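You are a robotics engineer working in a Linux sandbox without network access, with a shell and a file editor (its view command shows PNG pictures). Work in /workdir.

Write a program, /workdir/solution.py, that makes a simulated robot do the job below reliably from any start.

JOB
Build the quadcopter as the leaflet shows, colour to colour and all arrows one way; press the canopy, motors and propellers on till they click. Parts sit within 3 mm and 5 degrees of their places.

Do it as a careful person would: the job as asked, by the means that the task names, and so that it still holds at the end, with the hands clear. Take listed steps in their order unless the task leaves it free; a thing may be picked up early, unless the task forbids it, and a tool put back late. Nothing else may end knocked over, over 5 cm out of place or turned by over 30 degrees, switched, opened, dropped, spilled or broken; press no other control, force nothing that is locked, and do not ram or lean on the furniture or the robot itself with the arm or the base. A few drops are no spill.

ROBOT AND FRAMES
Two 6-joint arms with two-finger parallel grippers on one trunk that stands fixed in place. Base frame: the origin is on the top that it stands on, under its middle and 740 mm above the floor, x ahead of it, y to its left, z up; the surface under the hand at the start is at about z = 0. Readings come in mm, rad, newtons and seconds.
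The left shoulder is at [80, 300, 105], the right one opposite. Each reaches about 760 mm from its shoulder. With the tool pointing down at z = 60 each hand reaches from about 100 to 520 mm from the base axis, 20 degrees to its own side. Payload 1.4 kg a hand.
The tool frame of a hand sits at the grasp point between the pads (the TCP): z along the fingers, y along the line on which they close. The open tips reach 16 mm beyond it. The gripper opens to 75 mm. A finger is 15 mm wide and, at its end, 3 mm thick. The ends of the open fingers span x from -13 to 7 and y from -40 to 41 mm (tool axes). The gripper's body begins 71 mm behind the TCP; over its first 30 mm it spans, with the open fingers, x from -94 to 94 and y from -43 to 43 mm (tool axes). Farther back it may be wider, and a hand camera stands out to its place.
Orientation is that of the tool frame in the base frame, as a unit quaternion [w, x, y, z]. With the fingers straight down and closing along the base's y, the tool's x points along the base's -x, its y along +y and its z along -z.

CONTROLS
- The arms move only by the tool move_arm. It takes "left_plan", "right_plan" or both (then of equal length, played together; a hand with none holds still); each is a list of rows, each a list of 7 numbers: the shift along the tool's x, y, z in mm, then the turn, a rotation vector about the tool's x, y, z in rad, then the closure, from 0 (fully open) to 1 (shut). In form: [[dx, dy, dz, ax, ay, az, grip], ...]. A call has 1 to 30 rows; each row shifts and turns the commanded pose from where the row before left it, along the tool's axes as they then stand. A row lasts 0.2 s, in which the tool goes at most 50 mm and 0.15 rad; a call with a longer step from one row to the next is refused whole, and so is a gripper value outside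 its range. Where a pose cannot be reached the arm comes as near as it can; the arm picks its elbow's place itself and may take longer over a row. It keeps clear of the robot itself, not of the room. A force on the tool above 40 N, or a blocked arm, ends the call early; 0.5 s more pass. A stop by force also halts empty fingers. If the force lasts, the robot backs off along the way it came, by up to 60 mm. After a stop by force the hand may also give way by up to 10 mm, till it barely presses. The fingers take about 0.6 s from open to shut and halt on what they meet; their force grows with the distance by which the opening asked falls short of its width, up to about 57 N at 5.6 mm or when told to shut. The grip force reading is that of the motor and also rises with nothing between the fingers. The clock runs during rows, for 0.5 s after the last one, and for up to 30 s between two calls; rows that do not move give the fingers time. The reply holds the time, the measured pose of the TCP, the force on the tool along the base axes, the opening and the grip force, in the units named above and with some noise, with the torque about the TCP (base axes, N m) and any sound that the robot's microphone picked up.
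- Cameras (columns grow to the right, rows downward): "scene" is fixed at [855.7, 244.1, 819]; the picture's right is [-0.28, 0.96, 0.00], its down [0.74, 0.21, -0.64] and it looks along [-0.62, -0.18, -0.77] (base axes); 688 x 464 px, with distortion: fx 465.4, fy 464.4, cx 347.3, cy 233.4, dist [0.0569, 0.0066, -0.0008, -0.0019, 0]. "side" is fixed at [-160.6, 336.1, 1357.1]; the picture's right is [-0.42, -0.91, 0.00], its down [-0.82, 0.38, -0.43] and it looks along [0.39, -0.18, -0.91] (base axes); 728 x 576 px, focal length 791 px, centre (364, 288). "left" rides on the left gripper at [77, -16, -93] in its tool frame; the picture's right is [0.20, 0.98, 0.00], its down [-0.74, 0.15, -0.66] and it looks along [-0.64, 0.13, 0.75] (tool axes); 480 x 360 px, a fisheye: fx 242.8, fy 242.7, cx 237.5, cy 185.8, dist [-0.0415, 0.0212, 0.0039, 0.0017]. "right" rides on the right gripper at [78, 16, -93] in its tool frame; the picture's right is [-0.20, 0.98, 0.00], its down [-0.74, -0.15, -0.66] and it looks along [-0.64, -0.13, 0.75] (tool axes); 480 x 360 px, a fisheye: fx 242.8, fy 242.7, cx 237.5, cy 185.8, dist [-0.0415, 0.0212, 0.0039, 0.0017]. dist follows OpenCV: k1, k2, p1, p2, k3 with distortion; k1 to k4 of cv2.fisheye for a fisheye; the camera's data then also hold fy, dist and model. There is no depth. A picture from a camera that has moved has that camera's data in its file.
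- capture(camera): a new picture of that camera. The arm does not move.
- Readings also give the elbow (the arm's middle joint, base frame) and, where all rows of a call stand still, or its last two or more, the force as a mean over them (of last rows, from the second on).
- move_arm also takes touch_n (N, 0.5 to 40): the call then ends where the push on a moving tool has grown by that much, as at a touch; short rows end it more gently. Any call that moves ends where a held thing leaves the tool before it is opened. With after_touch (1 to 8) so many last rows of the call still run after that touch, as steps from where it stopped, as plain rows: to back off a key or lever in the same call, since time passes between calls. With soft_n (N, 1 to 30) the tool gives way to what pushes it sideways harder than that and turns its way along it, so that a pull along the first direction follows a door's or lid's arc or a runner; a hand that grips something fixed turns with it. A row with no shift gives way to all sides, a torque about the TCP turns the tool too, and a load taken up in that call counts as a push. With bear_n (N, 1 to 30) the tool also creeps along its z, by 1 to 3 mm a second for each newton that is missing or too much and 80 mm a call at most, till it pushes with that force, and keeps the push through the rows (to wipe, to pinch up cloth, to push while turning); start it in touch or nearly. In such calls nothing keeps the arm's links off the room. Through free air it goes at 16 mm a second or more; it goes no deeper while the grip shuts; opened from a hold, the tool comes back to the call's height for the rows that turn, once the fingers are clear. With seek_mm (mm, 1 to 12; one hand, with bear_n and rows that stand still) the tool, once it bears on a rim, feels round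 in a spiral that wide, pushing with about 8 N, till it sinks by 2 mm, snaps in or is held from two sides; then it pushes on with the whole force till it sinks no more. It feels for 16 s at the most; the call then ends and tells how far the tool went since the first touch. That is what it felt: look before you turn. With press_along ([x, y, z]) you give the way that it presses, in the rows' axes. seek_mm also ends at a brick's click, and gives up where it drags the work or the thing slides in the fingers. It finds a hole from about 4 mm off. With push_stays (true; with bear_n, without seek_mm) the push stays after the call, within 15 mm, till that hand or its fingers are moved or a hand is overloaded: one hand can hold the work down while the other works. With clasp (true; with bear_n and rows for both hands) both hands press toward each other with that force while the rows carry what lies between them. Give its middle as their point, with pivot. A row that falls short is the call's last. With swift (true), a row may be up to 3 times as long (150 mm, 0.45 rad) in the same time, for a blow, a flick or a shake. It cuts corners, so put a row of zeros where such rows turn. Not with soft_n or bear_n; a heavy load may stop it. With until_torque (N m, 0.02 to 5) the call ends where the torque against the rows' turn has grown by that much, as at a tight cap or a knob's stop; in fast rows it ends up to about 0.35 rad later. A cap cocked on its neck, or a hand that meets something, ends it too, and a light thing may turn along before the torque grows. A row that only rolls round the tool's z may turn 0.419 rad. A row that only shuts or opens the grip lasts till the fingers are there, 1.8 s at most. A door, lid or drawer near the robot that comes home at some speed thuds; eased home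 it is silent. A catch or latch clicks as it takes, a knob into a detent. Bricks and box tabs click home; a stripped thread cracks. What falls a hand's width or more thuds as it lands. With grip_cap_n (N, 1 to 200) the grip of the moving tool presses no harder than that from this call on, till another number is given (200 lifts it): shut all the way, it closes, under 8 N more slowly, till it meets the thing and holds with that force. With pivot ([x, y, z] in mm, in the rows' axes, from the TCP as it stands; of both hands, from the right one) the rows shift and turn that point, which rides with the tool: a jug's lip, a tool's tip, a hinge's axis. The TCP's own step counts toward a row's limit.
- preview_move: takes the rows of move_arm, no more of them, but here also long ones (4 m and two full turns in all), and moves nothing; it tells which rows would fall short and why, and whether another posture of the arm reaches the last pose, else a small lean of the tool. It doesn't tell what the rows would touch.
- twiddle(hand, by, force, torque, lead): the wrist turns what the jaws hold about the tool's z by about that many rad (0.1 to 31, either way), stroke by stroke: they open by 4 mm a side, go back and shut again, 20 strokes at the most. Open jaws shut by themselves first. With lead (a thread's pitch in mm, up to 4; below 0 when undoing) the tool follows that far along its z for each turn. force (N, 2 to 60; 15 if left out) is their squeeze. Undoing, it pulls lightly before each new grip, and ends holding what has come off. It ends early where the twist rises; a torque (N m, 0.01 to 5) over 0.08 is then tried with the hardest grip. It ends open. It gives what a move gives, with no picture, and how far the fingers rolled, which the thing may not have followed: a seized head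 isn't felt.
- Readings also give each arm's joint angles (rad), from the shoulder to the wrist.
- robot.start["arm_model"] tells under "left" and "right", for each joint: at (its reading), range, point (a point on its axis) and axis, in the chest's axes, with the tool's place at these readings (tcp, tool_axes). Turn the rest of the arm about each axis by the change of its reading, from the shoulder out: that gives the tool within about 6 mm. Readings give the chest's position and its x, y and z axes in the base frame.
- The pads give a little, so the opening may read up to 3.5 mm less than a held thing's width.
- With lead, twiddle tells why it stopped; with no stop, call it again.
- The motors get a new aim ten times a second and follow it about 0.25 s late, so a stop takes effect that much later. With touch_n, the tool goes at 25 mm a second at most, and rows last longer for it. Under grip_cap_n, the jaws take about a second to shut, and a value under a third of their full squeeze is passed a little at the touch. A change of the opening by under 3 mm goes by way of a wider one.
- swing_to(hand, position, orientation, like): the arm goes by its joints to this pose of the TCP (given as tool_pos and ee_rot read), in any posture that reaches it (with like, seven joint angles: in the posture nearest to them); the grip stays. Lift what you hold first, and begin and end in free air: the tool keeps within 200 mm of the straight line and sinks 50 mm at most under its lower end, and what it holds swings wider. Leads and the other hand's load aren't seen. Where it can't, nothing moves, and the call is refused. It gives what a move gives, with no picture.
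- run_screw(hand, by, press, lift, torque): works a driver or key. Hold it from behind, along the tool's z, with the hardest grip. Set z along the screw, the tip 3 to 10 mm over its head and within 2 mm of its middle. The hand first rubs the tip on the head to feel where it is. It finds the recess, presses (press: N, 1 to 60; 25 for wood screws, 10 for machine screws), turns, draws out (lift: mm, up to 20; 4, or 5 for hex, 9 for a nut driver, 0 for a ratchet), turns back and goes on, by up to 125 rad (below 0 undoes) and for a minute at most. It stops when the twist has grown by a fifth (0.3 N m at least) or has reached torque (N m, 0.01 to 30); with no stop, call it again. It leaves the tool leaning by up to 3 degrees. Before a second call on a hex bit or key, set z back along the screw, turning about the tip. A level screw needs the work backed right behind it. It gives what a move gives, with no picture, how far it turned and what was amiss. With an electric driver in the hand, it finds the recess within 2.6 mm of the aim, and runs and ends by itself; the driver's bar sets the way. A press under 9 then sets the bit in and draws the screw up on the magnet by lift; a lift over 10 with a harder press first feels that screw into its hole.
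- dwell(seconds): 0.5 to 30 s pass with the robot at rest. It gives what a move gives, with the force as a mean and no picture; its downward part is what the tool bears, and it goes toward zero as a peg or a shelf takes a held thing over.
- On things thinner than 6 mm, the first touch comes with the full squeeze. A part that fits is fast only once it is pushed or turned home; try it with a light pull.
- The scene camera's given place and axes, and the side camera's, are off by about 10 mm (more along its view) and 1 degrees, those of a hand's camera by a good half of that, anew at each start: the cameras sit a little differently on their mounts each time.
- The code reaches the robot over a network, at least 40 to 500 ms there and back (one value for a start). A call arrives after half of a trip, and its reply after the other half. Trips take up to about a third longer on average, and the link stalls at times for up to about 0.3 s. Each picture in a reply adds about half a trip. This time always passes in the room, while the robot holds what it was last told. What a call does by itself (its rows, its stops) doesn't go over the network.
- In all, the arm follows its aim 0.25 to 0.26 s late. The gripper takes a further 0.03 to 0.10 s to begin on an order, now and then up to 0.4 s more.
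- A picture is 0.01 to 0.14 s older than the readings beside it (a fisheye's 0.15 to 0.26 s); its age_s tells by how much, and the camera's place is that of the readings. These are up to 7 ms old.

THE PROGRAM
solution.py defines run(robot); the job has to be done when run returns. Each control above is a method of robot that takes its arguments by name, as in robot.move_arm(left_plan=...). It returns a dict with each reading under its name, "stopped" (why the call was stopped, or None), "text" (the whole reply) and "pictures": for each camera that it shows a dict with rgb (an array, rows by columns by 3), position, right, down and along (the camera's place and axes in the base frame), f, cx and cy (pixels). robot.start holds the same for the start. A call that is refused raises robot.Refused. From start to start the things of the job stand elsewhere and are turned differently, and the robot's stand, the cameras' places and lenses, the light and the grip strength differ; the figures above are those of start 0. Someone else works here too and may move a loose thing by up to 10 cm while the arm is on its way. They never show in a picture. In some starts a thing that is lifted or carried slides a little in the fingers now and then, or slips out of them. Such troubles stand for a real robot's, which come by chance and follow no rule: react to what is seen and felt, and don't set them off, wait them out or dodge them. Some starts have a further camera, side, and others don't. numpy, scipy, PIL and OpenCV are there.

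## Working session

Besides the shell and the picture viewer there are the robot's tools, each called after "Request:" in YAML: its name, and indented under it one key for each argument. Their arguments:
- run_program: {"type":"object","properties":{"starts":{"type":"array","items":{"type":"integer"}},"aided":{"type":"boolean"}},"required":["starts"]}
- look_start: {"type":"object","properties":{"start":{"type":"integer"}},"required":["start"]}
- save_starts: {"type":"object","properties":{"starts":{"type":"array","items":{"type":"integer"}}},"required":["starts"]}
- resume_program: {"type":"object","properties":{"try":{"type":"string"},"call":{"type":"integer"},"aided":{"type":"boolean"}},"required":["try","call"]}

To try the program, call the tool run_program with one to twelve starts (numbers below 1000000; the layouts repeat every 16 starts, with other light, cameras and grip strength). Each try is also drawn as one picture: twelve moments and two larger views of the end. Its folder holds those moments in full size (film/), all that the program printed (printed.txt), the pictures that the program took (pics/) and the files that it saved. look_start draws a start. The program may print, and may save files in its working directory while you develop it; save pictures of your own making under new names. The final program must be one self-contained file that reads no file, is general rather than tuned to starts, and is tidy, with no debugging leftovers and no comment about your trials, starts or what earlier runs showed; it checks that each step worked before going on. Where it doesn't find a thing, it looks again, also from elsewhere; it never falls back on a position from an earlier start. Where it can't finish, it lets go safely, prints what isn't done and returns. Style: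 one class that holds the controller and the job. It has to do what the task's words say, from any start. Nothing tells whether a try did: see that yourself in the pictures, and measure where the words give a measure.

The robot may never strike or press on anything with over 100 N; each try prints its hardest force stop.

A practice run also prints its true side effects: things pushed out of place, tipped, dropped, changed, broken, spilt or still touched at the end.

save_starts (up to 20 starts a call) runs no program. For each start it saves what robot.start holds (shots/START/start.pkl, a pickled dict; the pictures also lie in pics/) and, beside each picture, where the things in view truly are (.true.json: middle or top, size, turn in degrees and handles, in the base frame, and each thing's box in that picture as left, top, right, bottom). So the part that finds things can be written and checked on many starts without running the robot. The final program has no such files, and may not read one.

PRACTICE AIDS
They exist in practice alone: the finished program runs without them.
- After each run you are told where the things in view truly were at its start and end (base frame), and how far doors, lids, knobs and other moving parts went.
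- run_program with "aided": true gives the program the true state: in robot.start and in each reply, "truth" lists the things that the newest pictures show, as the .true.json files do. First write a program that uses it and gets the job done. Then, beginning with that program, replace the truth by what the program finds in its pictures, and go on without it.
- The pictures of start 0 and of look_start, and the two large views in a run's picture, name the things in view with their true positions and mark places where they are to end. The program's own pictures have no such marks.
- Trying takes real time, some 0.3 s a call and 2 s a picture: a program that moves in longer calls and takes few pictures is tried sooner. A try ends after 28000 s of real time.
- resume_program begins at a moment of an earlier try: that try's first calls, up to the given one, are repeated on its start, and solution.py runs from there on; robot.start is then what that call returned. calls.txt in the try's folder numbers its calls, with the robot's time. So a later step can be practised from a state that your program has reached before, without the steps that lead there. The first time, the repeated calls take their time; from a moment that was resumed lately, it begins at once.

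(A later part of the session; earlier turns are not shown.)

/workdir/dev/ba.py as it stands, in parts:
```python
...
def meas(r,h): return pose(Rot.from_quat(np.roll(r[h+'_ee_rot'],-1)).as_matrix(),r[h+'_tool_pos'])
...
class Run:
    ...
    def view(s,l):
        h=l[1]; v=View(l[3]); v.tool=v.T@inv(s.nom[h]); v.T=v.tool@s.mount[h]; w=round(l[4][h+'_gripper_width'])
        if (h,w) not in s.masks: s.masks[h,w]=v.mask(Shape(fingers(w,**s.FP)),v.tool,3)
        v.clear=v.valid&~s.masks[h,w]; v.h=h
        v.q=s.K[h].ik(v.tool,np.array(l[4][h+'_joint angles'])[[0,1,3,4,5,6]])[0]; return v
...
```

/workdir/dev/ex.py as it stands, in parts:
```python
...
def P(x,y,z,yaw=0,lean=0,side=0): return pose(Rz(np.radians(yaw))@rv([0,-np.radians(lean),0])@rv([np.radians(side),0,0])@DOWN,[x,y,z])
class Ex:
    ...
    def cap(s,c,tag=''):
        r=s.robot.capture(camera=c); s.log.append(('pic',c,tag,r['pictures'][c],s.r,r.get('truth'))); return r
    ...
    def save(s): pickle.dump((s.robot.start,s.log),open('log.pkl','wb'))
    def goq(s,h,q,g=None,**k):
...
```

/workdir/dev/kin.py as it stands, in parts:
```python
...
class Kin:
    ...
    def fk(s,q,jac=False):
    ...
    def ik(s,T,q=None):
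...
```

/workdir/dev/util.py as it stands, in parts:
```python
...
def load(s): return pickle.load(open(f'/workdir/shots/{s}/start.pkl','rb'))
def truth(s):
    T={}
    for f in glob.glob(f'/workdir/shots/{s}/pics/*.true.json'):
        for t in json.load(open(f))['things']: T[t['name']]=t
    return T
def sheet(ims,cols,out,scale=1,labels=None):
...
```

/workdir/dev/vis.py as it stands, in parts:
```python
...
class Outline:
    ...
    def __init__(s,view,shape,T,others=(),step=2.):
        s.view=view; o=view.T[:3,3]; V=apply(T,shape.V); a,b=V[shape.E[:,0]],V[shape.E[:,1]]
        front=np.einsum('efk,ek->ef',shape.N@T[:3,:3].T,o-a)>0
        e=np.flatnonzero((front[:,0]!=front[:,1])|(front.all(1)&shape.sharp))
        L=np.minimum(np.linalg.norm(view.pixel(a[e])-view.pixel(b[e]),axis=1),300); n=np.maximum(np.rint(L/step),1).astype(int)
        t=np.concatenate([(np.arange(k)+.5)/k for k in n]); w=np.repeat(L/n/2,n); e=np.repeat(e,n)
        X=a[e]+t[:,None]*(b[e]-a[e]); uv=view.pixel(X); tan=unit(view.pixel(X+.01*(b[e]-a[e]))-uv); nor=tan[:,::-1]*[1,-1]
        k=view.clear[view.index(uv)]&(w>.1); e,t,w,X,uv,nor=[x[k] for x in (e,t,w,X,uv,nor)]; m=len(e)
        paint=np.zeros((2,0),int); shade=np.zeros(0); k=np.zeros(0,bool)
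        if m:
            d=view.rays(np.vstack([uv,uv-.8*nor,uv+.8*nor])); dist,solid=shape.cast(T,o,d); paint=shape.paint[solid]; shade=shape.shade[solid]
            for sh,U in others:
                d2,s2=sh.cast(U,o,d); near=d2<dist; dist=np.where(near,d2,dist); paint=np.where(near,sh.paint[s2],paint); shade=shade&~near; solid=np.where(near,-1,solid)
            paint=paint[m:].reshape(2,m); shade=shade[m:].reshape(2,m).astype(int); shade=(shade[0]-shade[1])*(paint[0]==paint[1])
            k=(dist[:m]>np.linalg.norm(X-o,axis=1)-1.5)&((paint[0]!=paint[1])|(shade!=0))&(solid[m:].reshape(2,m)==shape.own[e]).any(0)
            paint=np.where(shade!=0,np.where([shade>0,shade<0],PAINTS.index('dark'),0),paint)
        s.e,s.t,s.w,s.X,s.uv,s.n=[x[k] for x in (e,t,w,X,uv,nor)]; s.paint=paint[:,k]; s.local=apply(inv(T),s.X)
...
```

```bash
cd /workdir/dev; cat > t3.py <<'E'
from util import *
names=set()
for s in range(16):
    T=truth(s); names|=set(T)
    print(s,[(n,t['tilt'],t['foot_top_z'][0]) for n,t in T.items() if t.get('tilt') and any(k in n for k in ('motor','prop','flight','canopy'))],[(n,t['centre'],t['size'],t['yaw']) for n,t in T.items() if 'leaf' in n])
print(names)
sheet([load(s)['pictures']['scene']['rgb'][100:,:,::-1] for s in (1,2,3,5,6,7,9,12,13,14,15,11)],3,'../v/a.png',.85,[1,2,3,5,6,7,9,12,13,14,15,11])
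E
python t3.py
```

```text
0 [] []
1 [('flight board', 5, 4.0), ('blue propeller', 5, -3.0)] []
2 [('flight board', 5, 4.0), ('yellow propeller', 9, -5.0)] []
3 [('flight board', 2, 11.0), ('yellow propeller', 10, -5.0)] [('quadcopter leaflet', [538.0, 137.0, 133.0], [420.0, 193.0, 265.0], -85.0)]
4 [('flight board', 4, 4.0)] []
5 [('yellow propeller', 9, -4.0)] []
6 [('flight board', 11, 4.0), ('blue propeller', 9, -4.0)] [('quadcopter leaflet', [636.0, 235.0, 133.0], [420.0, 193.0, 265.0], -85.0)]
7 [('flight board', 17, 0.0), ('green propeller', 9, -4.0)] []
8 [] []
9 [] []
10 [] [('quadcopter leaflet', [627.0, -136.0, 133.0], [420.0, 193.0, 265.0], -85.0)]
11 [('flight board', 3, 8.0), ('red propeller', 90, 0.0)] []
12 [('flight board', 2, 10.0)] []
13 [('flight board', 2, 9.0)] [('quadcopter leaflet', [574.0, -150.0, 133.0], [420.0, 193.0, 265.0], -87.0)]
14 [] []
15 [('flight board', 9, 4.0)] []
{'yellow propeller', 'flight battery', 'blue propeller', 'first quadcopter tray', 'red propeller', 'flight board', 'red motor', 'blue motor', 'green motor', 'yellow motor', 'yellow plug', 'quadcopter frame', 'green propeller', 'second quadcopter tray', 'purple plug', 'quadcopter leaflet', 'canopy'}
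```

View /workdir/v/a.png

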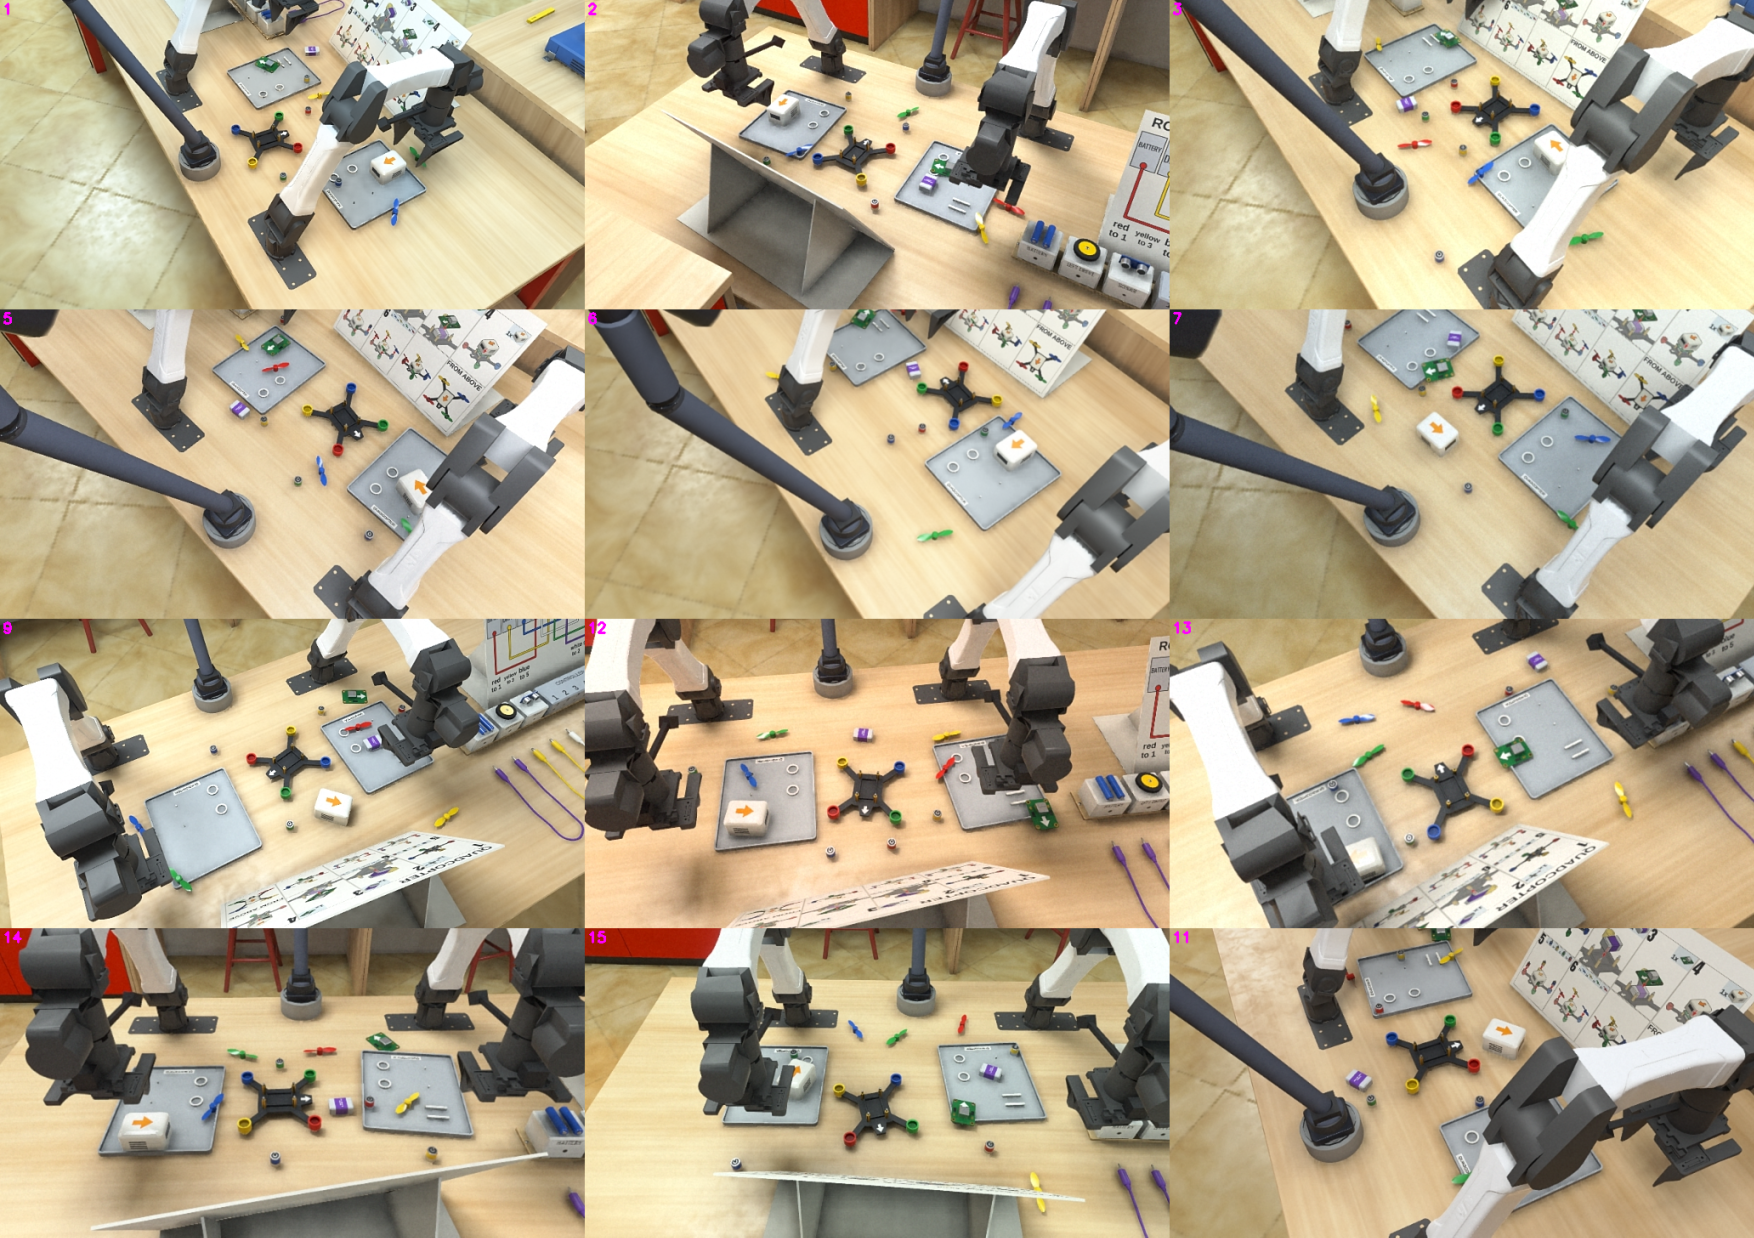

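```bash
cd /workdir/dev; cat > t2.py <<'E'
from ba import *
for name in ('004_start4','004_start11'):
    st,log=pickle.load(open(f'../runs/{name}/log.pkl','rb')); h='right'
    K=Kin(st['arm_model'][h],np.array([0,0,105.]))
    for l in log[-17:-5]:
        r=l[3]
        q=K.ik(meas(r,h),np.array(r[h+'_joint angles'])[[0,1,3,4,5,6]])[0]; a=K.ik(l[2],q)[0]
        J=K.fk(q,True)[1]; t=-J.T@np.r_[np.array(r[h+'_force'])*1e-3,r[h+'_wrist_torque']]
        print(l[2][2,3],((a-q)*1e3).round(0),t,r[h+'_force'],r[h+'_wrist_torque'])
    print(J[2])
E
python t2.py
```

```text
30.0 [ -4.   5.  11. -12.  -3.  -6.] [ 0.07  0.21  0.14 -0.35 -0.07  0.08] [-0.8, -0.2, 2.3] [0.12, 0.08, 0.05]
20.0 [ -1.   3.  10. -12.  -2.  -5.] [ 0.1   0.03 -0.48 -0.74 -0.13  0.07] [-2.1, 0.8, 2.1] [0.09, 0.11, 0.04]
15.0 [ -2.  -2.  13. -10.  -2.  -6.] [-0.13  0.15  0.1  -0.25  0.1  -0.02] [0.2, 0.7, 1.7] [0.06, 0.09, 0.01]
10.0 [ -1.   4.  21. -25.  -2.  -6.] [ 0.09  1.03  1.06 -0.24 -0.11 -0.01] [-0.4, -0.1, 5.9] [-0.09, -0.02, -0.03]
5.0 [ -2.  14.  34. -47.  -2.  -6.] [-0.04  1.82  2.33 -0.27  0.03  0.  ] [1.1, -0.7, 10.9] [0.07, 0.08, 0.01]
0.0 [ -2.  25.  46. -69.  -2.  -6.] [ 0.05  2.84  3.61 -0.31 -0.04 -0.01] [1.4, -1.4, 16.4] [0.04, 0.05, -0.02]
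-5.0 [ -0.  36.  56. -91.  -2.  -4.] [-0.13  3.66  4.59 -0.45  0.03 -0.05] [2.3, -0.9, 21.2] [-0.02, 0.12, -0.02]
-10.0 [  -2.   48.   65. -114.   -4.   -6.] [-0.05  4.32  5.26 -0.83  0.04 -0.05] [1.9, -1.0, 26.0] [0.11, 0.15, -0.04]
0.0 [ -2.  28.  43. -67.  -3.  -6.] [-0.18  2.74  4.05  0.2   0.22 -0.08] [3.8, -1.8, 15.0] [0.12, 0.06, -0.03]
10.0 [ -2.   7.  19. -23.  -3.  -6.] [-0.05  1.12  1.85  0.42  0.03  0.  ] [2.0, -1.4, 5.1] [-0.04, -0.04, 0.01]
20.0 [ -1. -11.  -4.   8.  -1.  -5.] [-0.18 -0.27 -0.15  0.32  0.22 -0.08] [1.2, 0.5, -2.4] [-0.03, -0.07, -0.03]
40.0 [ -2.  -7. -12.  13.  -2.  -6.] [ 0.11 -0.35 -0.56  0.12 -0.02 -0.01] [-0.7, 0.0, -2.7] [-0.04, -0.13, -0.03]
[  -0.   -163.13 -189.64   45.43    0.51   -0.09]
30.0 [ 1.  9.  8. -9. -4. -6.] [ 0.1   0.45  0.35 -0.44 -0.1   0.01] [-0.9, 0.1, 3.7] [0.06, 0.09, -0.01]
20.0 [  2.   4.  10. -10.  -3.  -2.] [-0.08  0.57  1.09  0.15  0.13 -0.13] [1.9, -0.4, 3.3] [0.06, 0.1, -0.09]
15.0 [  2.   4.   8. -10.  -4.  -3.] [ 0.05  0.22  0.07 -0.33 -0.04 -0.06] [-0.5, 0.5, 2.1] [0.01, 0.08, -0.06]
10.0 [  1.  12.  18. -26.  -3.  -3.] [-0.12  1.1   1.45 -0.12  0.17 -0.06] [1.2, 0.0, 6.5] [0.07, 0.02, -0.03]
5.0 [ -0.  22.  30. -49.  -3.  -5.] [ 0.07  2.05  3.01  0.03 -0.08  0.03] [1.9, -2.2, 11.8] [0.1, 0.12, 0.01]
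0.0 [  1.  32.  42. -71.  -3.  -4.] [ 0.05  2.7   3.16 -0.6  -0.01 -0.04] [0.5, -0.5, 16.3] [0.05, 0.04, -0.04]
-5.0 [  1.  44.  53. -94.  -3.  -4.] [ 0.06  3.47  3.86 -0.98 -0.09  0.01] [-0.1, -0.3, 21.4] [0.04, 0.08, -0.01]
-10.0 [  -2.   54.   64. -117.   -4.   -6.] [ 0.35  4.35  4.8  -1.07 -0.28  0.06] [-1.1, -1.4, 26.0] [0.0, -0.06, -0.02]
0.0 [  1.  33.  42. -71.  -3.  -3.] [-0.32  2.85  3.65 -0.43  0.21 -0.05] [2.5, 0.0, 17.1] [0.06, 0.14, 0.02]
10.0 [  1.  11.  18. -26.  -3.  -4.] [-0.25  1.11  1.73  0.24  0.21 -0.07] [2.4, -0.2, 5.6] [-0.02, 0.0, -0.01]
20.0 [ 0. -7. -8. 11. -3. -6.] [-0.02 -0.22 -0.34  0.08  0.04 -0.07] [0.0, 0.5, -1.7] [-0.07, -0.05, -0.05]
40.0 [ -2.  -5. -13.   9.  -3.  -6.] [-0.21 -0.44 -1.05 -0.32  0.13  0.01] [-1.0, 2.0, -2.3] [-0.06, -0.04, 0.05]
[  -0.   -161.84 -188.76   46.21    0.66   -0.15]
```

```bash
mkdir -p /workdir/src; cd /workdir/src; cat > a_geom.py <<'E'
"""Builds the quadcopter kit with two soft arms and their hand cameras.

Each part is a small model of convex solids whose colour edges are fitted to the pictures.
One Kalman filter holds the places of the parts together with the errors of both arms, so
every picture also calibrates the arm that took it. Lengths are in mm, angles in rad.
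"""
from functools import lru_cache
from itertools import combinations, product
from types import SimpleNamespace as Record

import cv2
import numpy as np
from numpy.linalg import inv, norm, solve
from scipy.spatial import ConvexHull
from scipy.spatial.transform import Rotation

# ---------------------------------------------------------------------------- poses

DOWN = np.diag([-1.0, 1.0, -1.0, 1.0])


def pose(place=(0, 0, 0), turn=(0, 0, 0)):
    """The 4x4 pose with this origin and this rotation vector."""
    result = np.eye(4)
    result[:3, :3] = cv2.Rodrigues(np.array(turn, float))[0]
    result[:3, 3] = place
    return result


def yawed(angle, place=(0, 0, 0)):
    return pose(place, (0, 0, angle))


def raised(start, height):
    return pose((0, 0, height)) @ start


def from_axes(axes, place):
    return pose(place, Rotation.from_matrix(np.array(axes).T).as_rotvec())


def nudged(start, step):
    """A pose shifted by step[:3] and turned about its own origin by step[3:]."""
    result = pose(turn=step[3:]) @ start
    result[:3, 3] = start[:3, 3] + step[:3]
    return result


def gap(goal, start):
    """The step (or steps, for stacks of poses) that nudges start onto goal."""
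    turn = Rotation.from_matrix(goal[..., :3, :3] @ start[..., :3, :3].swapaxes(-1, -2))
    return np.concatenate([goal[..., :3, 3] - start[..., :3, 3], turn.as_rotvec()], -1)


def apply(where, points):
    return points @ where[..., :3, :3].swapaxes(-1, -2) + where[..., None, :3, 3]


def tilt_of(where):
    return np.arccos(np.clip(where[..., 2, 2], -1, 1))


def unit(vectors):
    return vectors / (norm(vectors, axis=-1, keepdims=True) + 1e-12)


def ramp(value, low, high):
    return np.clip((value - low) / (high - low), 0, 1)


def spread(*sigmas):
    return np.diag(np.square(sigmas, dtype=float))


E
cat > b_models.py <<'E'
# ---------------------------------------------------------------------------- the kit

PAINTS = ["plain", "red", "green", "yellow", "blue", "purple", "dark", "white"]
DARK = PAINTS.index("dark")
CUPS = {"red": (-62, -62), "green": (62, -62), "yellow": (-62, 62), "blue": (62, 62)}
SIDES = (1, -1)


def ring(radius, z, x=0, y=0, count=16):
    angles = np.arange(count) * 2 * np.pi / count
    radius *= 1 + (np.pi / count) ** 2 / 3
    return [(x + radius * np.cos(a), y + radius * np.sin(a), z) for a in angles]


def rod(radius, low, high, x=0, y=0, count=16):
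    return ring(radius, low, x, y, count) + ring(radius, high, x, y, count)


def prism(corners, *heights):
    return [(x, y, z) for z in heights for x, y in corners]


def oblong(half_x, half_y, radius=0, x=0, y=0):
    return [(x + i * (half_x - radius + radius * np.cos(a)), y + j * (half_y - radius + radius * np.sin(a)))
            for i in SIDES for j in SIDES for a in np.linspace(0, np.pi / 2, 4 if radius else 1)]


def arrow(tip, neck, tail, head, stem, z, paint):
    return [(prism([(0, tip), (head, neck), (-head, neck)], z, z + .1), paint),
            (prism([(i * stem, y) for i in SIDES for y in (neck - .5, tail)], z, z + .1), paint)]


def make_shape(solids):
    """Edges and faces of a list of (corners, paint); a 'shaded' paint is a darker patch."""
    ends, normals, owner, planes = [], [], [], []
    for index, (corners, _) in enumerate(solids):
        hull = ConvexHull(corners)
        faces = hull.equations
        for (face, corner), other in np.ndenumerate(hull.neighbors):
            if other > face and faces[face, :3] @ faces[other, :3] < .99999:
                ends.append(hull.points[np.delete(hull.simplices[face], corner)])
                normals.append(faces[[face, other], :3])
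                owner.append(index)
        planes.append(np.unique(faces.round(5), axis=0))
    return Record(ends=np.array(ends), normals=np.array(normals), owner=np.array(owner),
                  corners=np.vstack([corners for corners, _ in solids]),
                  planes=np.vstack(planes).astype(np.float32),
                  first=np.cumsum([0] + [len(p) for p in planes[:-1]]),
                  paint=np.array([PAINTS.index(paint.split()[-1]) for _, paint in solids] + [0]),
                  shade=np.array([paint.startswith("shaded") for _, paint in solids] + [0]))


def frame_solids():
    """All parts stand on their z = 0, and their arrows point along -y."""
    solids = [(prism(oblong(30, 40, 8), 12, 17), "dark"),
              (prism([(15.1, -39), (-15.1, -39), (9, -62), (-9, -62)], 12, 17), "dark")]
    for colour, (x, y) in CUPS.items():
        i, j = np.sign([x, y])
        boom = [(i * (d + k * 4.63), j * (d - k * 4.63)) for d in (20, 55) for k in SIDES]
        solids += [(prism(boom, 12, 16.9), "dark"),
                   (rod(12.05, 12, 25.1, x, y, 20), colour),
                   (rod(9.1, 25.1, 25.15, x, y, 20), "shaded " + colour),
                   (rod(3.3, 17, 37, i * 18.5, j * 28, 10), "yellow"),
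                   (rod(1.8, 37, 42.5, i * 18.5, j * 28, 8), "plain")]
    return solids + arrow(-59, -49, -41, 7.8, 2.7, 17, "white")


def battery_solids():
    def block(half_x, half_y, top):
        section = (half_x - 2, 18.3 - top), (half_x, 2), (half_x, top - 2), (half_x - 2, top)
        return [(i * x, j * half_y, z) for i in SIDES for j in SIDES for x, z in section]
    return [(block(14.1, 22, 18.15), "plain"), (block(14.2, 11.25, 18.25), "purple")]


def board_solids():
    solids = [(prism(oblong(23.6, 33.2, 4.1), 0, 2.2), "green"), (prism(oblong(10, 10, y=8), 2.2, 14), "plain")]
    solids += [(prism(oblong(3.1, 5.8, x=i * 18, y=-.5), 2.2, 2.6), "dark") for i in SIDES]
    solids += [(rod(4, 2.2, 2.25, i * 18.5, j * 28.1, 12), "plain") for i in SIDES for j in SIDES]
    return solids + arrow(-29.2, -17, -7.2, 9.4, 3.3, 2.2, "white")


def canopy_solids():
    shell = (prism(oblong(27.5, 36.9, 7), 0, 35) + prism(oblong(25.6, 34.9, 5), 42)
             + prism(oblong(20.8, 30, 2.2), 45))
    solids = [(shell, "white"), (prism(oblong(15, 1, y=-36.1), 17.5, 30.6), "dark")]
    solids += [(prism(oblong(27.7, 14.1, y=5.1), z, z + 2.7), "dark") for z in (12.2, 17.2, 22.1, 27.1)]
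    return solids + arrow(-17.6, 1.65, 16.9, 14.7, 5.25, 45, "yellow")


def motor_solids(colour):
    return [(rod(8.2, 0, 22.1) + ring(7.3, 23.6), "plain"), (rod(8.3, 10.6, 22.1), colour),
            (rod(6.47, 23.6, 23.65), "dark"), (rod(3.44, 23.6, 23.7, count=12), "plain"),
            (rod(1.8, 23.6, 30, count=8), "plain")]


def propeller_solids(colour):
    pitch = .31 * np.sign(np.prod(CUPS[colour]))
    widths = (3.8, 2.1), (11, 4.8), (19, 6.3), (26, 5.9), (32, 4.1), (36, 1.6)
    blade = np.array([(x, k * w, 11 + k * w * pitch + z) for x, w in widths for k in SIDES for z in (-.5, .5)])
    hub = rod(6.3, 0, 14.6, count=12) + ring(4.4, 16.3, count=12)
    return [(hub, colour), (blade, colour), (blade * [-1, -1, 1], colour)]


@lru_cache(maxsize=None)
def finger_shape(opening):
    """Both fingers in the tool frame, from sections (z, back x, inner y, outer y, back's outer y)."""
    sections = [[(6.4, y, z), (6.4, outer, z), (back, y, z), (back, thin, z)] for z, back, y, outer, thin in (
        (16, -5.5, -.2, 2.9, 2), (-10.1, -28.5, .6, 7.5, 4.6), (-53, -67.2, 3.5, 25.5, 11.5),
        (-61.2, -82, 3.5, 25.4, 11.5))]
    return make_shape([((np.array(a + b) + [0, opening / 2, 0]) * [1, side, 1], "dark")
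                       for side in SIDES for a, b in zip(sections, sections[1:])])


def cast(shape, where, origin, directions):
    """For each ray, the distance to the shape and the solid that it meets (-1: none)."""
    start = ((origin - where[:3, 3]) @ where[:3, :3]).astype(np.float32)
    slope = shape.planes[:, :3] @ (directions @ where[:3, :3]).astype(np.float32).T + np.float32(1e-9)
    along = -(shape.planes[:, :3] @ start + shape.planes[:, 3])[:, None] / slope
    enter = np.maximum.reduceat(np.where(slope < 0, along, -1e6), shape.first)
    leave = np.minimum.reduceat(np.where(slope > 0, along, 1e6), shape.first)
    enter[(enter > leave) | (enter < 0)] = 1e6
    return enter.min(0), np.where(enter.min(0) < 1e6, enter.argmin(0), -1)


E
cat > c_vision.py <<'E'
# ---------------------------------------------------------------------------- pictures


def make_view(picture, camera):
    """A hand camera's picture, taken from the pose camera, with one map for each paint."""
    rgb = picture["rgb"].astype(np.float32)
    r, g, b = cv2.split(cv2.GaussianBlur(rgb, (0, 0), .6) + 6)
    maps = np.stack([0 * r, ramp(1 - np.maximum(g, b) / r, .22, .5), ramp(1 - np.maximum(r, b) / g, .02, .25),
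                     ramp(1 - b / np.minimum(r, g), .1, .62) * ramp(g / r, .42, .52) * ramp(r / g, .8, .9),
                     ramp(1 - np.maximum(r, g) / b, .1, .32) * ramp(g / r, .88, .98),
                     ramp(1 - g / np.minimum(r, b), .03, .2) * ramp(b / r, .95, 1.1),
                     -1.6 * np.log(np.maximum(np.maximum(r, g), b)), 1.6 * np.log(b)])
    height, width = r.shape
    y, x = np.mgrid[:height, :width]
    clear = np.hypot(x - picture["cx"], y - picture["cy"]) < 1.12 * picture["f"]
    clear &= (x > 1) & (x < width - 2) & (y > 1) & (y < .8 * height)
    return Record(camera=camera, rgb=rgb, maps=maps, clear=clear, lens=np.array(picture["dist"], float),
                  focal=np.array([picture["f"], picture["fy"]]), centre=np.array([picture["cx"], picture["cy"]]))


def project(view, points):
    local = (points - view.camera[:3, 3]) @ view.camera[:3, :3]
    radius = np.hypot(local[..., 0], local[..., 1]) + 1e-9
    angle = np.minimum(np.arctan2(radius, local[..., 2]), 1.6)
    bent = angle * np.polyval([*view.lens[::-1], 1], angle ** 2)
    return local[..., :2] * (bent / radius)[..., None] * view.focal + view.centre


def rays(view, pixels):
    bent = ((pixels - view.centre) / view.focal).reshape(-1, 1, 2)
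    flat = cv2.fisheye.undistortPoints(bent, np.eye(3), view.lens)[:, 0]
    return unit(np.c_[flat, np.ones(len(flat))]) @ view.camera[:3, :3].T


def on_level(view, pixels, z):
    """Where the rays through these pixels meet the height z."""
    ways, eye = rays(view, pixels), view.camera[:3, 3]
    return eye + ways * ((z - eye[2]) / np.minimum(ways[:, 2], -1e-3))[:, None]


def cells(view, pixels):
    index = np.clip(np.rint(pixels).astype(int), 0, np.array(view.clear.shape[::-1]) - 1)
    return index[..., 1], index[..., 0]


def silhouette(view, shape, where, grow=3):
    ends = apply(where, shape.ends)
    pixels = project(view, np.linspace(ends[:, 0], ends[:, 1], 4, axis=1)).round().astype(np.int32)
    mask = np.zeros(view.clear.shape, np.uint8)
    for solid in range(len(shape.first)):
        cv2.fillConvexPoly(mask, cv2.convexHull(pixels[shape.owner == solid].reshape(-1, 2)), 1)
    return cv2.dilate(mask, cv2.getStructuringElement(cv2.MORPH_ELLIPSE, (2 * grow + 1,) * 2)) > 0


def outline(view, shape, where, others=(), step=2):
    """Points on the shape's visible edges between two paints; others (shape, pose) may hide them."""
    eye = view.camera[:3, 3]
    start, end = apply(where, shape.ends).swapaxes(0, 1)
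    facing = np.einsum("efk,ek->ef", shape.normals @ where[:3, :3].T, eye - start) > 0
    sharp = shape.normals.prod(1).sum(1) < .75
    edge = np.flatnonzero((facing[:, 0] != facing[:, 1]) | (facing.all(1) & sharp))
    length = np.minimum(norm(project(view, start[edge]) - project(view, end[edge]), axis=1), 300)
    count = np.maximum(np.rint(length / step), 1).astype(int)
    share = np.concatenate([(np.arange(n) + .5) / n for n in count])
    weight, edge = np.repeat(length / count / 2, count), np.repeat(edge, count)
    points = start[edge] + share[:, None] * (end - start)[edge]
    pixels = project(view, points)
    normal = unit(project(view, points + .01 * (end - start)[edge]) - pixels)[:, ::-1] * [1, -1]

    ways = rays(view, np.vstack([pixels, pixels - .8 * normal, pixels + .8 * normal]))
    depth, solid = (x.reshape(3, -1) for x in cast(shape, where, eye, ways))
    paint, shade = shape.paint[solid[1:]], shape.shade[solid[1:]]
    paint = np.where(paint[0] == paint[1], DARK * shade, paint)
    distance = norm(points - eye, axis=1) - 1.5
    keep = (paint[0] != paint[1]) & (solid[1:] == shape.owner[edge]).any(0) & (depth[0] > distance) & (weight > .1)
    whole = weight[keep].sum() + 1e-9
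    keep &= view.clear[cells(view, pixels)]
    for other, there in others:
        index = np.flatnonzero(keep)
        far, hit = (x.reshape(3, -1) for x in cast(other, there, eye, ways[np.tile(keep, 3)]))
        paint[:, index] = np.where(far[1:] < depth[1:, index], other.paint[hit[1:]], paint[:, index])
        depth[:, index] = np.minimum(far, depth[:, index])
    keep &= (paint[0] != paint[1]) & (depth[0] > distance)
    return Record(points=points[keep], pixels=pixels[keep], normal=normal[keep], paint=paint[:, keep],
                  weight=weight[keep], shown=weight[keep].sum() / whole)


def contrast(view, edges, pixels):
    """How well each edge point's two paints show on either side of each of its trial pixels."""
    one, two = cells(view, pixels - 1.5 * edges.normal[:, None]), cells(view, pixels + 1.5 * edges.normal[:, None])
    paint = edges.paint[:, :, None]
    change = np.clip(view.maps[(paint, *one)] - view.maps[(paint, *two)], -1, 1)
    trust = np.where(paint == 0, 0, np.where(paint < DARK, 1, .25))
    return (change[0] * trust[0] - change[1] * trust[1]) / trust.sum(0) * (view.clear[one] & view.clear[two])


def best_shift(view, edges, reach, depths):
    """The edge points' pixels, slid and scaled as a whole to where they match best."""
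    line = np.arange(-reach, reach + .1, 2)
    shifts = np.array(list(product(line, line)))
    ray = unit(edges.points.mean(0) - view.camera[:3, 3])
    scaled = [project(view, edges.points + depth * ray) for depth in depths]
    scores = np.array([edges.weight @ contrast(view, edges, pixels[:, None] + shifts) for pixels in scaled])
    depth, shift = np.unravel_index(np.argmax(scores * (1 - .1 * (shifts ** 2).sum(1) / reach ** 2)), scores.shape)
    return scaled[depth] + shifts[shift]


def match(view, edges, pixels, reach):
    """The nearest fitting picture edge across each edge point, and how sure it is (0 to 1)."""
    steps = np.arange(-reach - 1, reach + 1.1, .5)
    normal = edges.normal[:, None]
    line = pixels[:, None] + steps[:, None] * normal
    colour = np.mean([cv2.remap(view.rgb, (line + side * normal[..., ::-1] * [1, -1]).astype(np.float32), None,
                                cv2.INTER_CUBIC) for side in (-.7, 0, .7)], 0).clip(0)
    light = colour ** 2.1
    slope = norm(light[:, 3:] - light[:, :-3], axis=2)
    before, here, after = slope[:, :-2], slope[:, 1:-1], slope[:, 2:]
    peak = (here >= before) & (here > after)
    offset = steps[1:-4] + .75 + .25 * peak * (before - after) / np.minimum(before - 2 * here + after, -1e-3)
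    found = pixels[:, None] + offset[..., None] * normal
    strength = norm(colour[:, 4:-1] - colour[:, 1:-4], axis=2)
    quality = contrast(view, edges, found) * peak * ramp(strength, 4, 12)
    best = np.arange(len(found)), np.argmax(quality * (1 - .4 * (offset / reach) ** 2) * strength ** .25, 1)
    return found[best], ramp(quality[best], .1, .35)


def fit(view, shape, prior, doubt, others=(), search=0, reaches=(5, 3, 2), depths=(0,), step=2):
    """Fits a shape's pose to a picture; the score is the share of its edges that were found."""
    where, information = prior, inv(doubt)
    for turn, reach in enumerate(reaches):
        edges = outline(view, shape, where, others, step)
        if len(edges.weight) < 10:
            return Record(pose=prior, doubt=doubt, score=0, shown=0, size=0)
        pixels = best_shift(view, edges, search, depths) if search and not turn else edges.pixels
        found, sure = match(view, edges, pixels, reach)
        local = apply(inv(where), edges.points)
        for count in range(5):
            points = apply(where, local)
            across = (project(view, points + .01 * np.eye(4, 3)[:, None]) * edges.normal).sum(2)
            miss = (found * edges.normal).sum(1) - across[3]
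            slope = 100 * (across[:3] - across[3]).T
            slope = np.c_[slope, np.cross(points - where[:3, 3], slope)]
            scale = max(reach / 2 / (count + 1), .5) if turn or count else 1e3
            weight = edges.weight * sure / (1 + (miss / scale) ** 2) ** 2
            total = information + slope.T @ (weight[:, None] * slope)
            where = nudged(where, solve(total, slope.T @ (weight * miss) - information @ gap(where, prior)))
    score = np.average(sure * (np.abs(miss) < 1), weights=edges.weight)
    return Record(pose=where, doubt=inv(total), score=score, shown=edges.shown, size=edges.weight.sum())


def patches(view, paint, free):
    """The pixels of each patch of this paint within the mask free."""
    level = view.maps[PAINTS.index(paint)]
    ground = cv2.medianBlur((255 * level).astype(np.uint8), 61) / 255
    mask = ((level > np.clip(ground + .28, .45, .85)) & free).astype(np.uint8)
    count, labels = cv2.connectedComponents(cv2.dilate(mask, np.ones((3, 3), np.uint8)))
    labels *= mask
    sizes = np.bincount(labels.ravel(), minlength=count)
    return [np.argwhere(labels == label)[:, ::-1] for label in range(1, count) if sizes[label] >= 8]


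E
cat > ../dev/e4.py <<'E'
def run(robot):
    E=Ex(robot)
    try:
        for h,sg in (('left',-1),('right',1)):
            K=E.K[h]; E.goq(h,K.ik(P(280,-sg*300,130))[0]); E.goq(h,K.ik(P(60+200*.82,-sg*(300+200*.57),130,-sg*35))[0])
        for h,sg in (('left',-1),('right',1)):
            K=E.K[h]; park=K.ik(E.cmd[h])[0]
            for az,r,z,lean in ((-35,170,140,0),(25,170,140,0),(85,170,140,0),(58,300,150,15),(22,300,150,15),(-14,300,150,15),(-10,320,170,32),(15,320,170,32),(40,340,170,32),(20,250,150,15)):
                a=np.radians(az*sg); T=P(60+r*np.cos(a),-sg*300+r*np.sin(a),z,az*sg,lean)
                if E.goq(h,K.ik(T)[0]): E.r=robot.dwell(seconds=.5); E.cap(h,(az,r))
            E.goq(h,park)
        if robot.start['right_joint angles'][1]*1000%4<1:
            q=K.ik(P(330,-430,90,-25))[0]; E.goq(h,q)
            for d in [2]*8+[-2]*20+[2]*16+[.7]*8:
                q=q+d*1e-3; E.goq(h,q,check=False)
    finally: E.save()
E
cd ../dev; cat kin.py ex.py e4.py > ../solution.py; python f9.py | sed -n 2,9p | cut -c50-
```

```text
.58  0.07  0.69 -0.02  1.49  0.12] base [-6.83 -2.46 -0.66 -0.15 -0.67] sag [ 0.85 -1.67 12.91 16.94 -5.52] play [-2.34  0.04 -0.24 -1.26 -0.11 -1.  ]
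.72  0.25 -0.25  0.06  1.28 -0.58] base [-9.6   2.48  0.4  -0.04 -1.01] sag [1.66 0.52 7.2  4.54 8.27] play [-3.72 -0.8  -0.96 -0.94 -2.78 -0.68]
.4  -0.18 -0.33  0.13  1.45  0.27] base [10.56  4.19 -1.61 -0.21 -0.68] sag [ 1.08 -1.82 16.67  9.66  4.64] play [-2.64 -0.58 -0.23 -1.02 -0.48 -2.07]
.08  0.22 -1.09  0.03  1.44 -0.13] base [ 3.65 -3.21 -1.27  0.19 -0.84] sag [ 1.22 -1.64  9.66 11.85 -4.81] play [-3.27 -0.94 -0.42 -1.21 -0.8  -0.42]
.47 -0.14 -0.88  0.17  1.16  0.3 ] base [-3.14 -0.47 -0.26 -0.23 -0.99] sag [ 1.19 -0.19  5.84  8.16  5.65] play [-2.39 -0.47  0.04 -0.59 -0.81 -0.67]
.24  0.67 -0.84  0.15  1.31  0.2 ] base [ 0.86 -4.13  2.08  0.01 -0.74] sag [ 0.93 -0.16 10.9  20.15  1.71] play [-3.3  -0.92 -0.43 -1.37 -1.26 -0.81]
 0.47 0.2  0.23 0.11]
 0.37 0.2  0.2  0.12]
```

Request:
run_program:
  starts: [1,3,5,7]
  aided: true

```text
start 1: the program ran to its end; ended at 89 s after 92 calls; force stops 0; side effects: none; picture: runs/005_start1/film.png
truly, at the start (base frame, mm): quadcopter frame middle [179.0, -16.0, 22.0], turned 83.0 degrees; flight battery middle [481.0, 243.0, 9.0], turned 62.0 degrees; flight board middle [330.0, 257.0, 15.0], turned -151.0 degrees; canopy middle [390.0, -255.0, 26.0], turned -90.0 degrees; red motor middle [330.0, 22.0, 15.0], turned 116.0 degrees; green motor middle [156.0, -143.0, 15.0], turned 125.0 degrees; yellow motor middle [394.0, 133.0, 19.0], turned 61.0 degrees; blue motor middle [262.0, -228.0, 19.0], turned -105.0 degrees; red propeller middle [339.0, -52.0, 8.0], turned 29.0 degrees; green propeller middle [486.0, -259.0, 8.0], turned 82.0 degrees; yellow propeller middle [394.0, 61.0, 8.0], turned 169.0 degrees; blue propeller middle [331.0, -361.0, 9.0], turned 45.0 degrees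; second quadcopter tray middle [330.0, -255.0, 6.0], turned -90.0 degrees; first quadcopter tray middle [320.0, 200.0, 6.0], turned -89.0 degrees; purple plug middle [536.0, 401.0, 7.0], turned 90.0 degrees; purple plug middle [536.0, 459.0, 7.0], turned 90.0 degrees
truly, at the end (base frame, mm): quadcopter frame middle [179.0, -16.0, 22.0], turned 83.0 degrees; flight battery middle [481.0, 243.0, 9.0], turned 62.0 degrees; flight board middle [330.0, 257.0, 15.0], turned -151.0 degrees; canopy middle [390.0, -255.0, 26.0], turned -90.0 degrees; red motor middle [330.0, 22.0, 15.0], turned 116.0 degrees; green motor middle [156.0, -143.0, 15.0], turned 125.0 degrees; yellow motor middle [394.0, 133.0, 19.0], turned 61.0 degrees; blue motor middle [262.0, -228.0, 19.0], turned -105.0 degrees; red propeller middle [339.0, -52.0, 8.0], turned 29.0 degrees; green propeller middle [486.0, -259.0, 8.0], turned 82.0 degrees; yellow propeller middle [394.0, 61.0, 8.0], turned 169.0 degrees; blue propeller middle [331.0, -361.0, 9.0], turned 45.0 degrees; second quadcopter tray middle [330.0, -255.0, 6.0], turned -90.0 degrees; first quadcopter tray middle [320.0, 200.0, 6.0], turned -89.0 degrees; wiring chart middle [282.0, 728.0, 133.0], turned 89.0 degrees; purple plug middle [536.0, 401.0, 7.0], turned 90.0 degrees

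start 3: the program ran to its end; ended at 118 s after 146 calls; force stops 0; side effects: none; picture: runs/005_start3/film.png
truly, at the start (base frame, mm): quadcopter frame middle [313.0, 42.0, 22.0], turned -85.0 degrees; flight battery middle [164.0, 175.0, 9.0], turned 77.0 degrees; flight board middle [377.0, 314.0, 18.0], turned -180.0 degrees; canopy middle [325.0, -130.0, 26.0], turned 175.0 degrees; red motor middle [289.0, 163.0, 15.0], turned 100.0 degrees; green motor middle [176.0, 117.0, 15.0], turned 135.0 degrees; yellow motor middle [186.0, -8.0, 15.0], turned 69.0 degrees; blue motor middle [14.0, -169.0, 15.0], turned -175.0 degrees; red propeller middle [117.0, 67.0, 8.0], turned 153.0 degrees; green propeller middle [243.0, -293.0, 8.0], turned -21.0 degrees; yellow propeller middle [221.0, 399.0, 9.0], turned 66.0 degrees; blue propeller middle [180.0, -75.0, 12.0], turned -172.0 degrees; first quadcopter tray middle [280.0, 295.0, 6.0], turned -90.0 degrees; quadcopter leaflet middle [538.0, 137.0, 133.0], turned -85.0 degrees; second quadcopter tray middle [280.0, -155.0, 6.0], turned -90.0 degrees; purple plug middle [486.0, 501.0, 7.0], turned 90.0 degrees
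truly, at the end (base frame, mm): quadcopter frame middle [313.0, 42.0, 22.0], turned -85.0 degrees; flight battery middle [164.0, 175.0, 9.0], turned 77.0 degrees; flight board middle [377.0, 314.0, 18.0], turned -180.0 degrees; canopy middle [325.0, -130.0, 26.0], turned 175.0 degrees; red motor middle [289.0, 163.0, 15.0], turned 100.0 degrees; green motor middle [176.0, 117.0, 15.0], turned 135.0 degrees; yellow motor middle [186.0, -8.0, 15.0], turned 69.0 degrees; blue motor middle [14.0, -169.0, 15.0], turned -175.0 degrees; red propeller middle [117.0, 67.0, 8.0], turned 153.0 degrees; green propeller middle [243.0, -293.0, 8.0], turned -21.0 degrees; yellow propeller middle [221.0, 399.0, 9.0], turned 66.0 degrees; blue propeller middle [180.0, -75.0, 12.0], turned -172.0 degrees; first quadcopter tray middle [280.0, 295.0, 6.0], turned -90.0 degrees; second quadcopter tray middle [280.0, -155.0, 6.0], turned -90.0 degrees; purple plug middle [486.0, 501.0, 7.0], turned 90.0 degrees; purple plug middle [486.0, 559.0, 7.0], turned 90.0 degrees

start 5: the program ran to its end; ended at 117 s after 146 calls; force stops 0; side effects: none; picture: runs/005_start5/film.png
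truly, at the start (base frame, mm): quadcopter frame middle [346.0, 7.0, 22.0], turned -13.0 degrees; flight battery middle [191.0, 196.0, 9.0], turned -176.0 degrees; flight board middle [390.0, 285.0, 19.0], turned -90.0 degrees; canopy middle [313.0, -221.0, 26.0], turned 162.0 degrees; red motor middle [466.0, 336.0, 15.0], turned -10.0 degrees; green motor middle [158.0, -31.0, 15.0], turned 19.0 degrees; yellow motor middle [209.0, 131.0, 15.0], turned -50.0 degrees; blue motor middle [176.0, -210.0, 15.0], turned -7.0 degrees; red propeller middle [337.0, 229.0, 12.0], turned 156.0 degrees; green propeller middle [239.0, -268.0, 12.0], turned -107.0 degrees; yellow propeller middle [333.0, 351.0, 9.0], turned 75.0 degrees; blue propeller middle [213.0, -47.0, 8.0], turned -125.0 degrees; first quadcopter tray middle [330.0, 245.0, 6.0], turned -90.0 degrees; second quadcopter tray middle [330.0, -205.0, 6.0], turned -90.0 degrees; purple plug middle [536.0, 451.0, 7.0], turned 90.0 degrees; purple plug middle [536.0, 509.0, 7.0], turned 90.0 degrees
truly, at the end (base frame, mm): quadcopter frame middle [346.0, 7.0, 22.0], turned -13.0 degrees; flight battery middle [191.0, 196.0, 9.0], turned -176.0 degrees; flight board middle [390.0, 285.0, 19.0], turned -90.0 degrees; canopy middle [313.0, -221.0, 26.0], turned 162.0 degrees; red motor middle [466.0, 336.0, 15.0], turned -10.0 degrees; green motor middle [158.0, -31.0, 15.0], turned 19.0 degrees; yellow motor middle [209.0, 131.0, 15.0], turned -50.0 degrees; blue motor middle [176.0, -210.0, 15.0], turned -7.0 degrees; red propeller middle [337.0, 229.0, 12.0], turned 156.0 degrees; green propeller middle [239.0, -268.0, 12.0], turned -107.0 degrees; yellow propeller middle [333.0, 351.0, 9.0], turned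 75.0 degrees; blue propeller middle [213.0, -47.0, 8.0], turned -125.0 degrees; second quadcopter tray middle [330.0, -205.0, 6.0], turned -90.0 degrees; first quadcopter tray middle [330.0, 245.0, 6.0], turned -90.0 degrees; purple plug middle [536.0, 451.0, 7.0], turned 90.0 degrees; purple plug middle [536.0, 509.0, 7.0], turned 90.0 degrees

start 7: the program ran to its end; ended at 130 s after 146 calls; force stops 0; side effects: none; picture: runs/005_start7/film.png
truly, at the start (base frame, mm): quadcopter frame middle [341.0, 53.0, 22.0], turned -92.0 degrees; flight battery middle [382.0, 229.0, 13.0], turned -54.0 degrees; flight board middle [298.0, 194.0, 16.0], turned -116.0 degrees; canopy middle [181.0, 71.0, 22.0], turned 1.0 degrees; red motor middle [237.0, 439.0, 15.0], turned -156.0 degrees; green motor middle [404.0, -79.0, 19.0], turned -77.0 degrees; yellow motor middle [234.0, 177.0, 15.0], turned -104.0 degrees; blue motor middle [143.0, -55.0, 15.0], turned -162.0 degrees; red propeller middle [558.0, 389.0, 8.0], turned -73.0 degrees; green propeller middle [229.0, -242.0, 9.0], turned 92.0 degrees; yellow propeller middle [134.0, 215.0, 8.0], turned 62.0 degrees; blue propeller middle [399.0, -156.0, 12.0], turned -50.0 degrees; first quadcopter tray middle [330.0, 295.0, 6.0], turned -90.0 degrees; second quadcopter tray middle [339.0, -144.0, 6.0], turned -93.0 degrees; purple plug middle [536.0, 501.0, 7.0], turned 90.0 degrees; purple plug middle [536.0, 559.0, 7.0], turned 90.0 degrees
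truly, at the end (base frame, mm): quadcopter frame middle [341.0, 53.0, 22.0], turned -92.0 degrees; flight battery middle [382.0, 229.0, 13.0], turned -54.0 degrees; flight board middle [298.0, 194.0, 16.0], turned -116.0 degrees; canopy middle [181.0, 71.0, 22.0], turned 1.0 degrees; red motor middle [237.0, 439.0, 15.0], turned -156.0 degrees; green motor middle [404.0, -79.0, 19.0], turned -77.0 degrees; yellow motor middle [234.0, 177.0, 15.0], turned -104.0 degrees; blue motor middle [143.0, -55.0, 15.0], turned -162.0 degrees; red propeller middle [558.0, 389.0, 8.0], turned -73.0 degrees; green propeller middle [229.0, -242.0, 9.0], turned 92.0 degrees; yellow propeller middle [134.0, 215.0, 8.0], turned 62.0 degrees; blue propeller middle [399.0, -156.0, 12.0], turned -50.0 degrees; first quadcopter tray middle [330.0, 295.0, 6.0], turned -90.0 degrees; second quadcopter tray middle [339.0, -144.0, 6.0], turned -93.0 degrees; purple plug middle [536.0, 501.0, 7.0], turned 90.0 degrees; purple plug middle [536.0, 559.0, 7.0], turned 90.0 degrees
```

```bash
cd /workdir/dev; cat > t2.py <<'E'
from ba import *
ims=[]
for name in ('005_start3','005_start5','005_start7'):
    st,log=pickle.load(open(f'../runs/{name}/log.pkl','rb')); h='right'
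    K=Kin(st['arm_model'][h],np.array([0,0,105.])); Q=[];A=[]
    print({(t['name'],*t['centre'],t['yaw'],*t['size']) for l in log if l[0]=='pic' for t in l[5] if 'leaf' in t['name'] or 'chart' in t['name']})
    for l in log[-53:]:
        r=l[3]; q=K.ik(meas(r,h),np.array(r[h+'_joint angles'])[[0,1,3,4,5,6]])[0]; Q.append(q); A.append(K.ik(l[2],q)[0])
    Q=(np.array(Q)-A[0])*1e3; A=(np.array(A)-A[0])*1e3
    for j in range(6):
        im=np.full((280,280,3),255,np.uint8)
        for y in range(-30,31,10): cv2.line(im,(0,140-4*y),(270,140-4*y),(220,220,220))
        for X,c in ((A,(0,0,0)),(Q,(0,0,255))):
            for i,y in enumerate(X[:,j]): cv2.circle(im,(5+5*i,int(140-4*y)),2,c,-1)
        ims.append(im)
sheet(ims,6,'../v/a.png'); print(r['text']); print({k:v for k,v in r.items() if 'right' in k})
E
python t2.py
```

```text
{('quadcopter leaflet', 538.0, 137.0, 133.0, -85.0, 420.0, 193.0, 265.0)}
{('quadcopter leaflet', 609.0, 8.0, 133.0, -99.0, 420.0, 193.0, 265.0)}
{('quadcopter leaflet', 597.0, -37.0, 133.0, -96.0, 420.0, 193.0, 265.0)}
time_s: 130.1
left_tool_pos: [225.9, 414.4, 130.2]
left_ee_rot: [0.003, -0.299, 0.954, 0.005]
left_force: [0.2, -0.5, 0.5]
left_wrist_torque: [0.09, -0.03, -0.03]
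left_gripper_width: 75.0
left_grip_force: 0.0
left_joint angles: [-0.6, -0.11, 0.0, 1.908, 1.335, 1.578, 0.007]
left_elbow: [53.0, 295.1, 367.1]
right_tool_pos: [326.4, -426.3, 87.9]
right_ee_rot: [-0.01, 0.215, 0.977, 0.0]
right_force: [-1.6, -1.8, 1.1]
right_wrist_torque: [0.09, -0.04, 0.05]
right_gripper_width: 75.0
right_grip_force: 0.1
right_joint angles: [-0.44, 0.281, 0.0, 1.655, 1.227, 1.574, -0.007]
right_elbow: [144.1, -340.1, 359.0]
right joints allow a turn about the tool's z of: [2.094, -2.094]
chest position: [0.0, -0.1, 105.0]
chest axes: [[1.0, 0.0, 0.0], [0.0, 1.0, 0.0], [0.0, 0.0, 1.0]]
{'right_tool_pos': [326.4, -426.3, 87.9], 'right_ee_rot': [-0.01, 0.215, 0.977, 0.0], 'right_force': [-1.6, -1.8, 1.1], 'right_wrist_torque': [0.09, -0.04, 0.05], 'right_gripper_width': 75.0, 'right_grip_force': 0.1, 'right_joint angles': [-0.44, 0.281, 0.0, 1.655, 1.227, 1.574, -0.007], 'right_elbow': [144.1, -340.1, 359.0], "right joints allow a turn about the tool's z of": [2.094, -2.094]}
```

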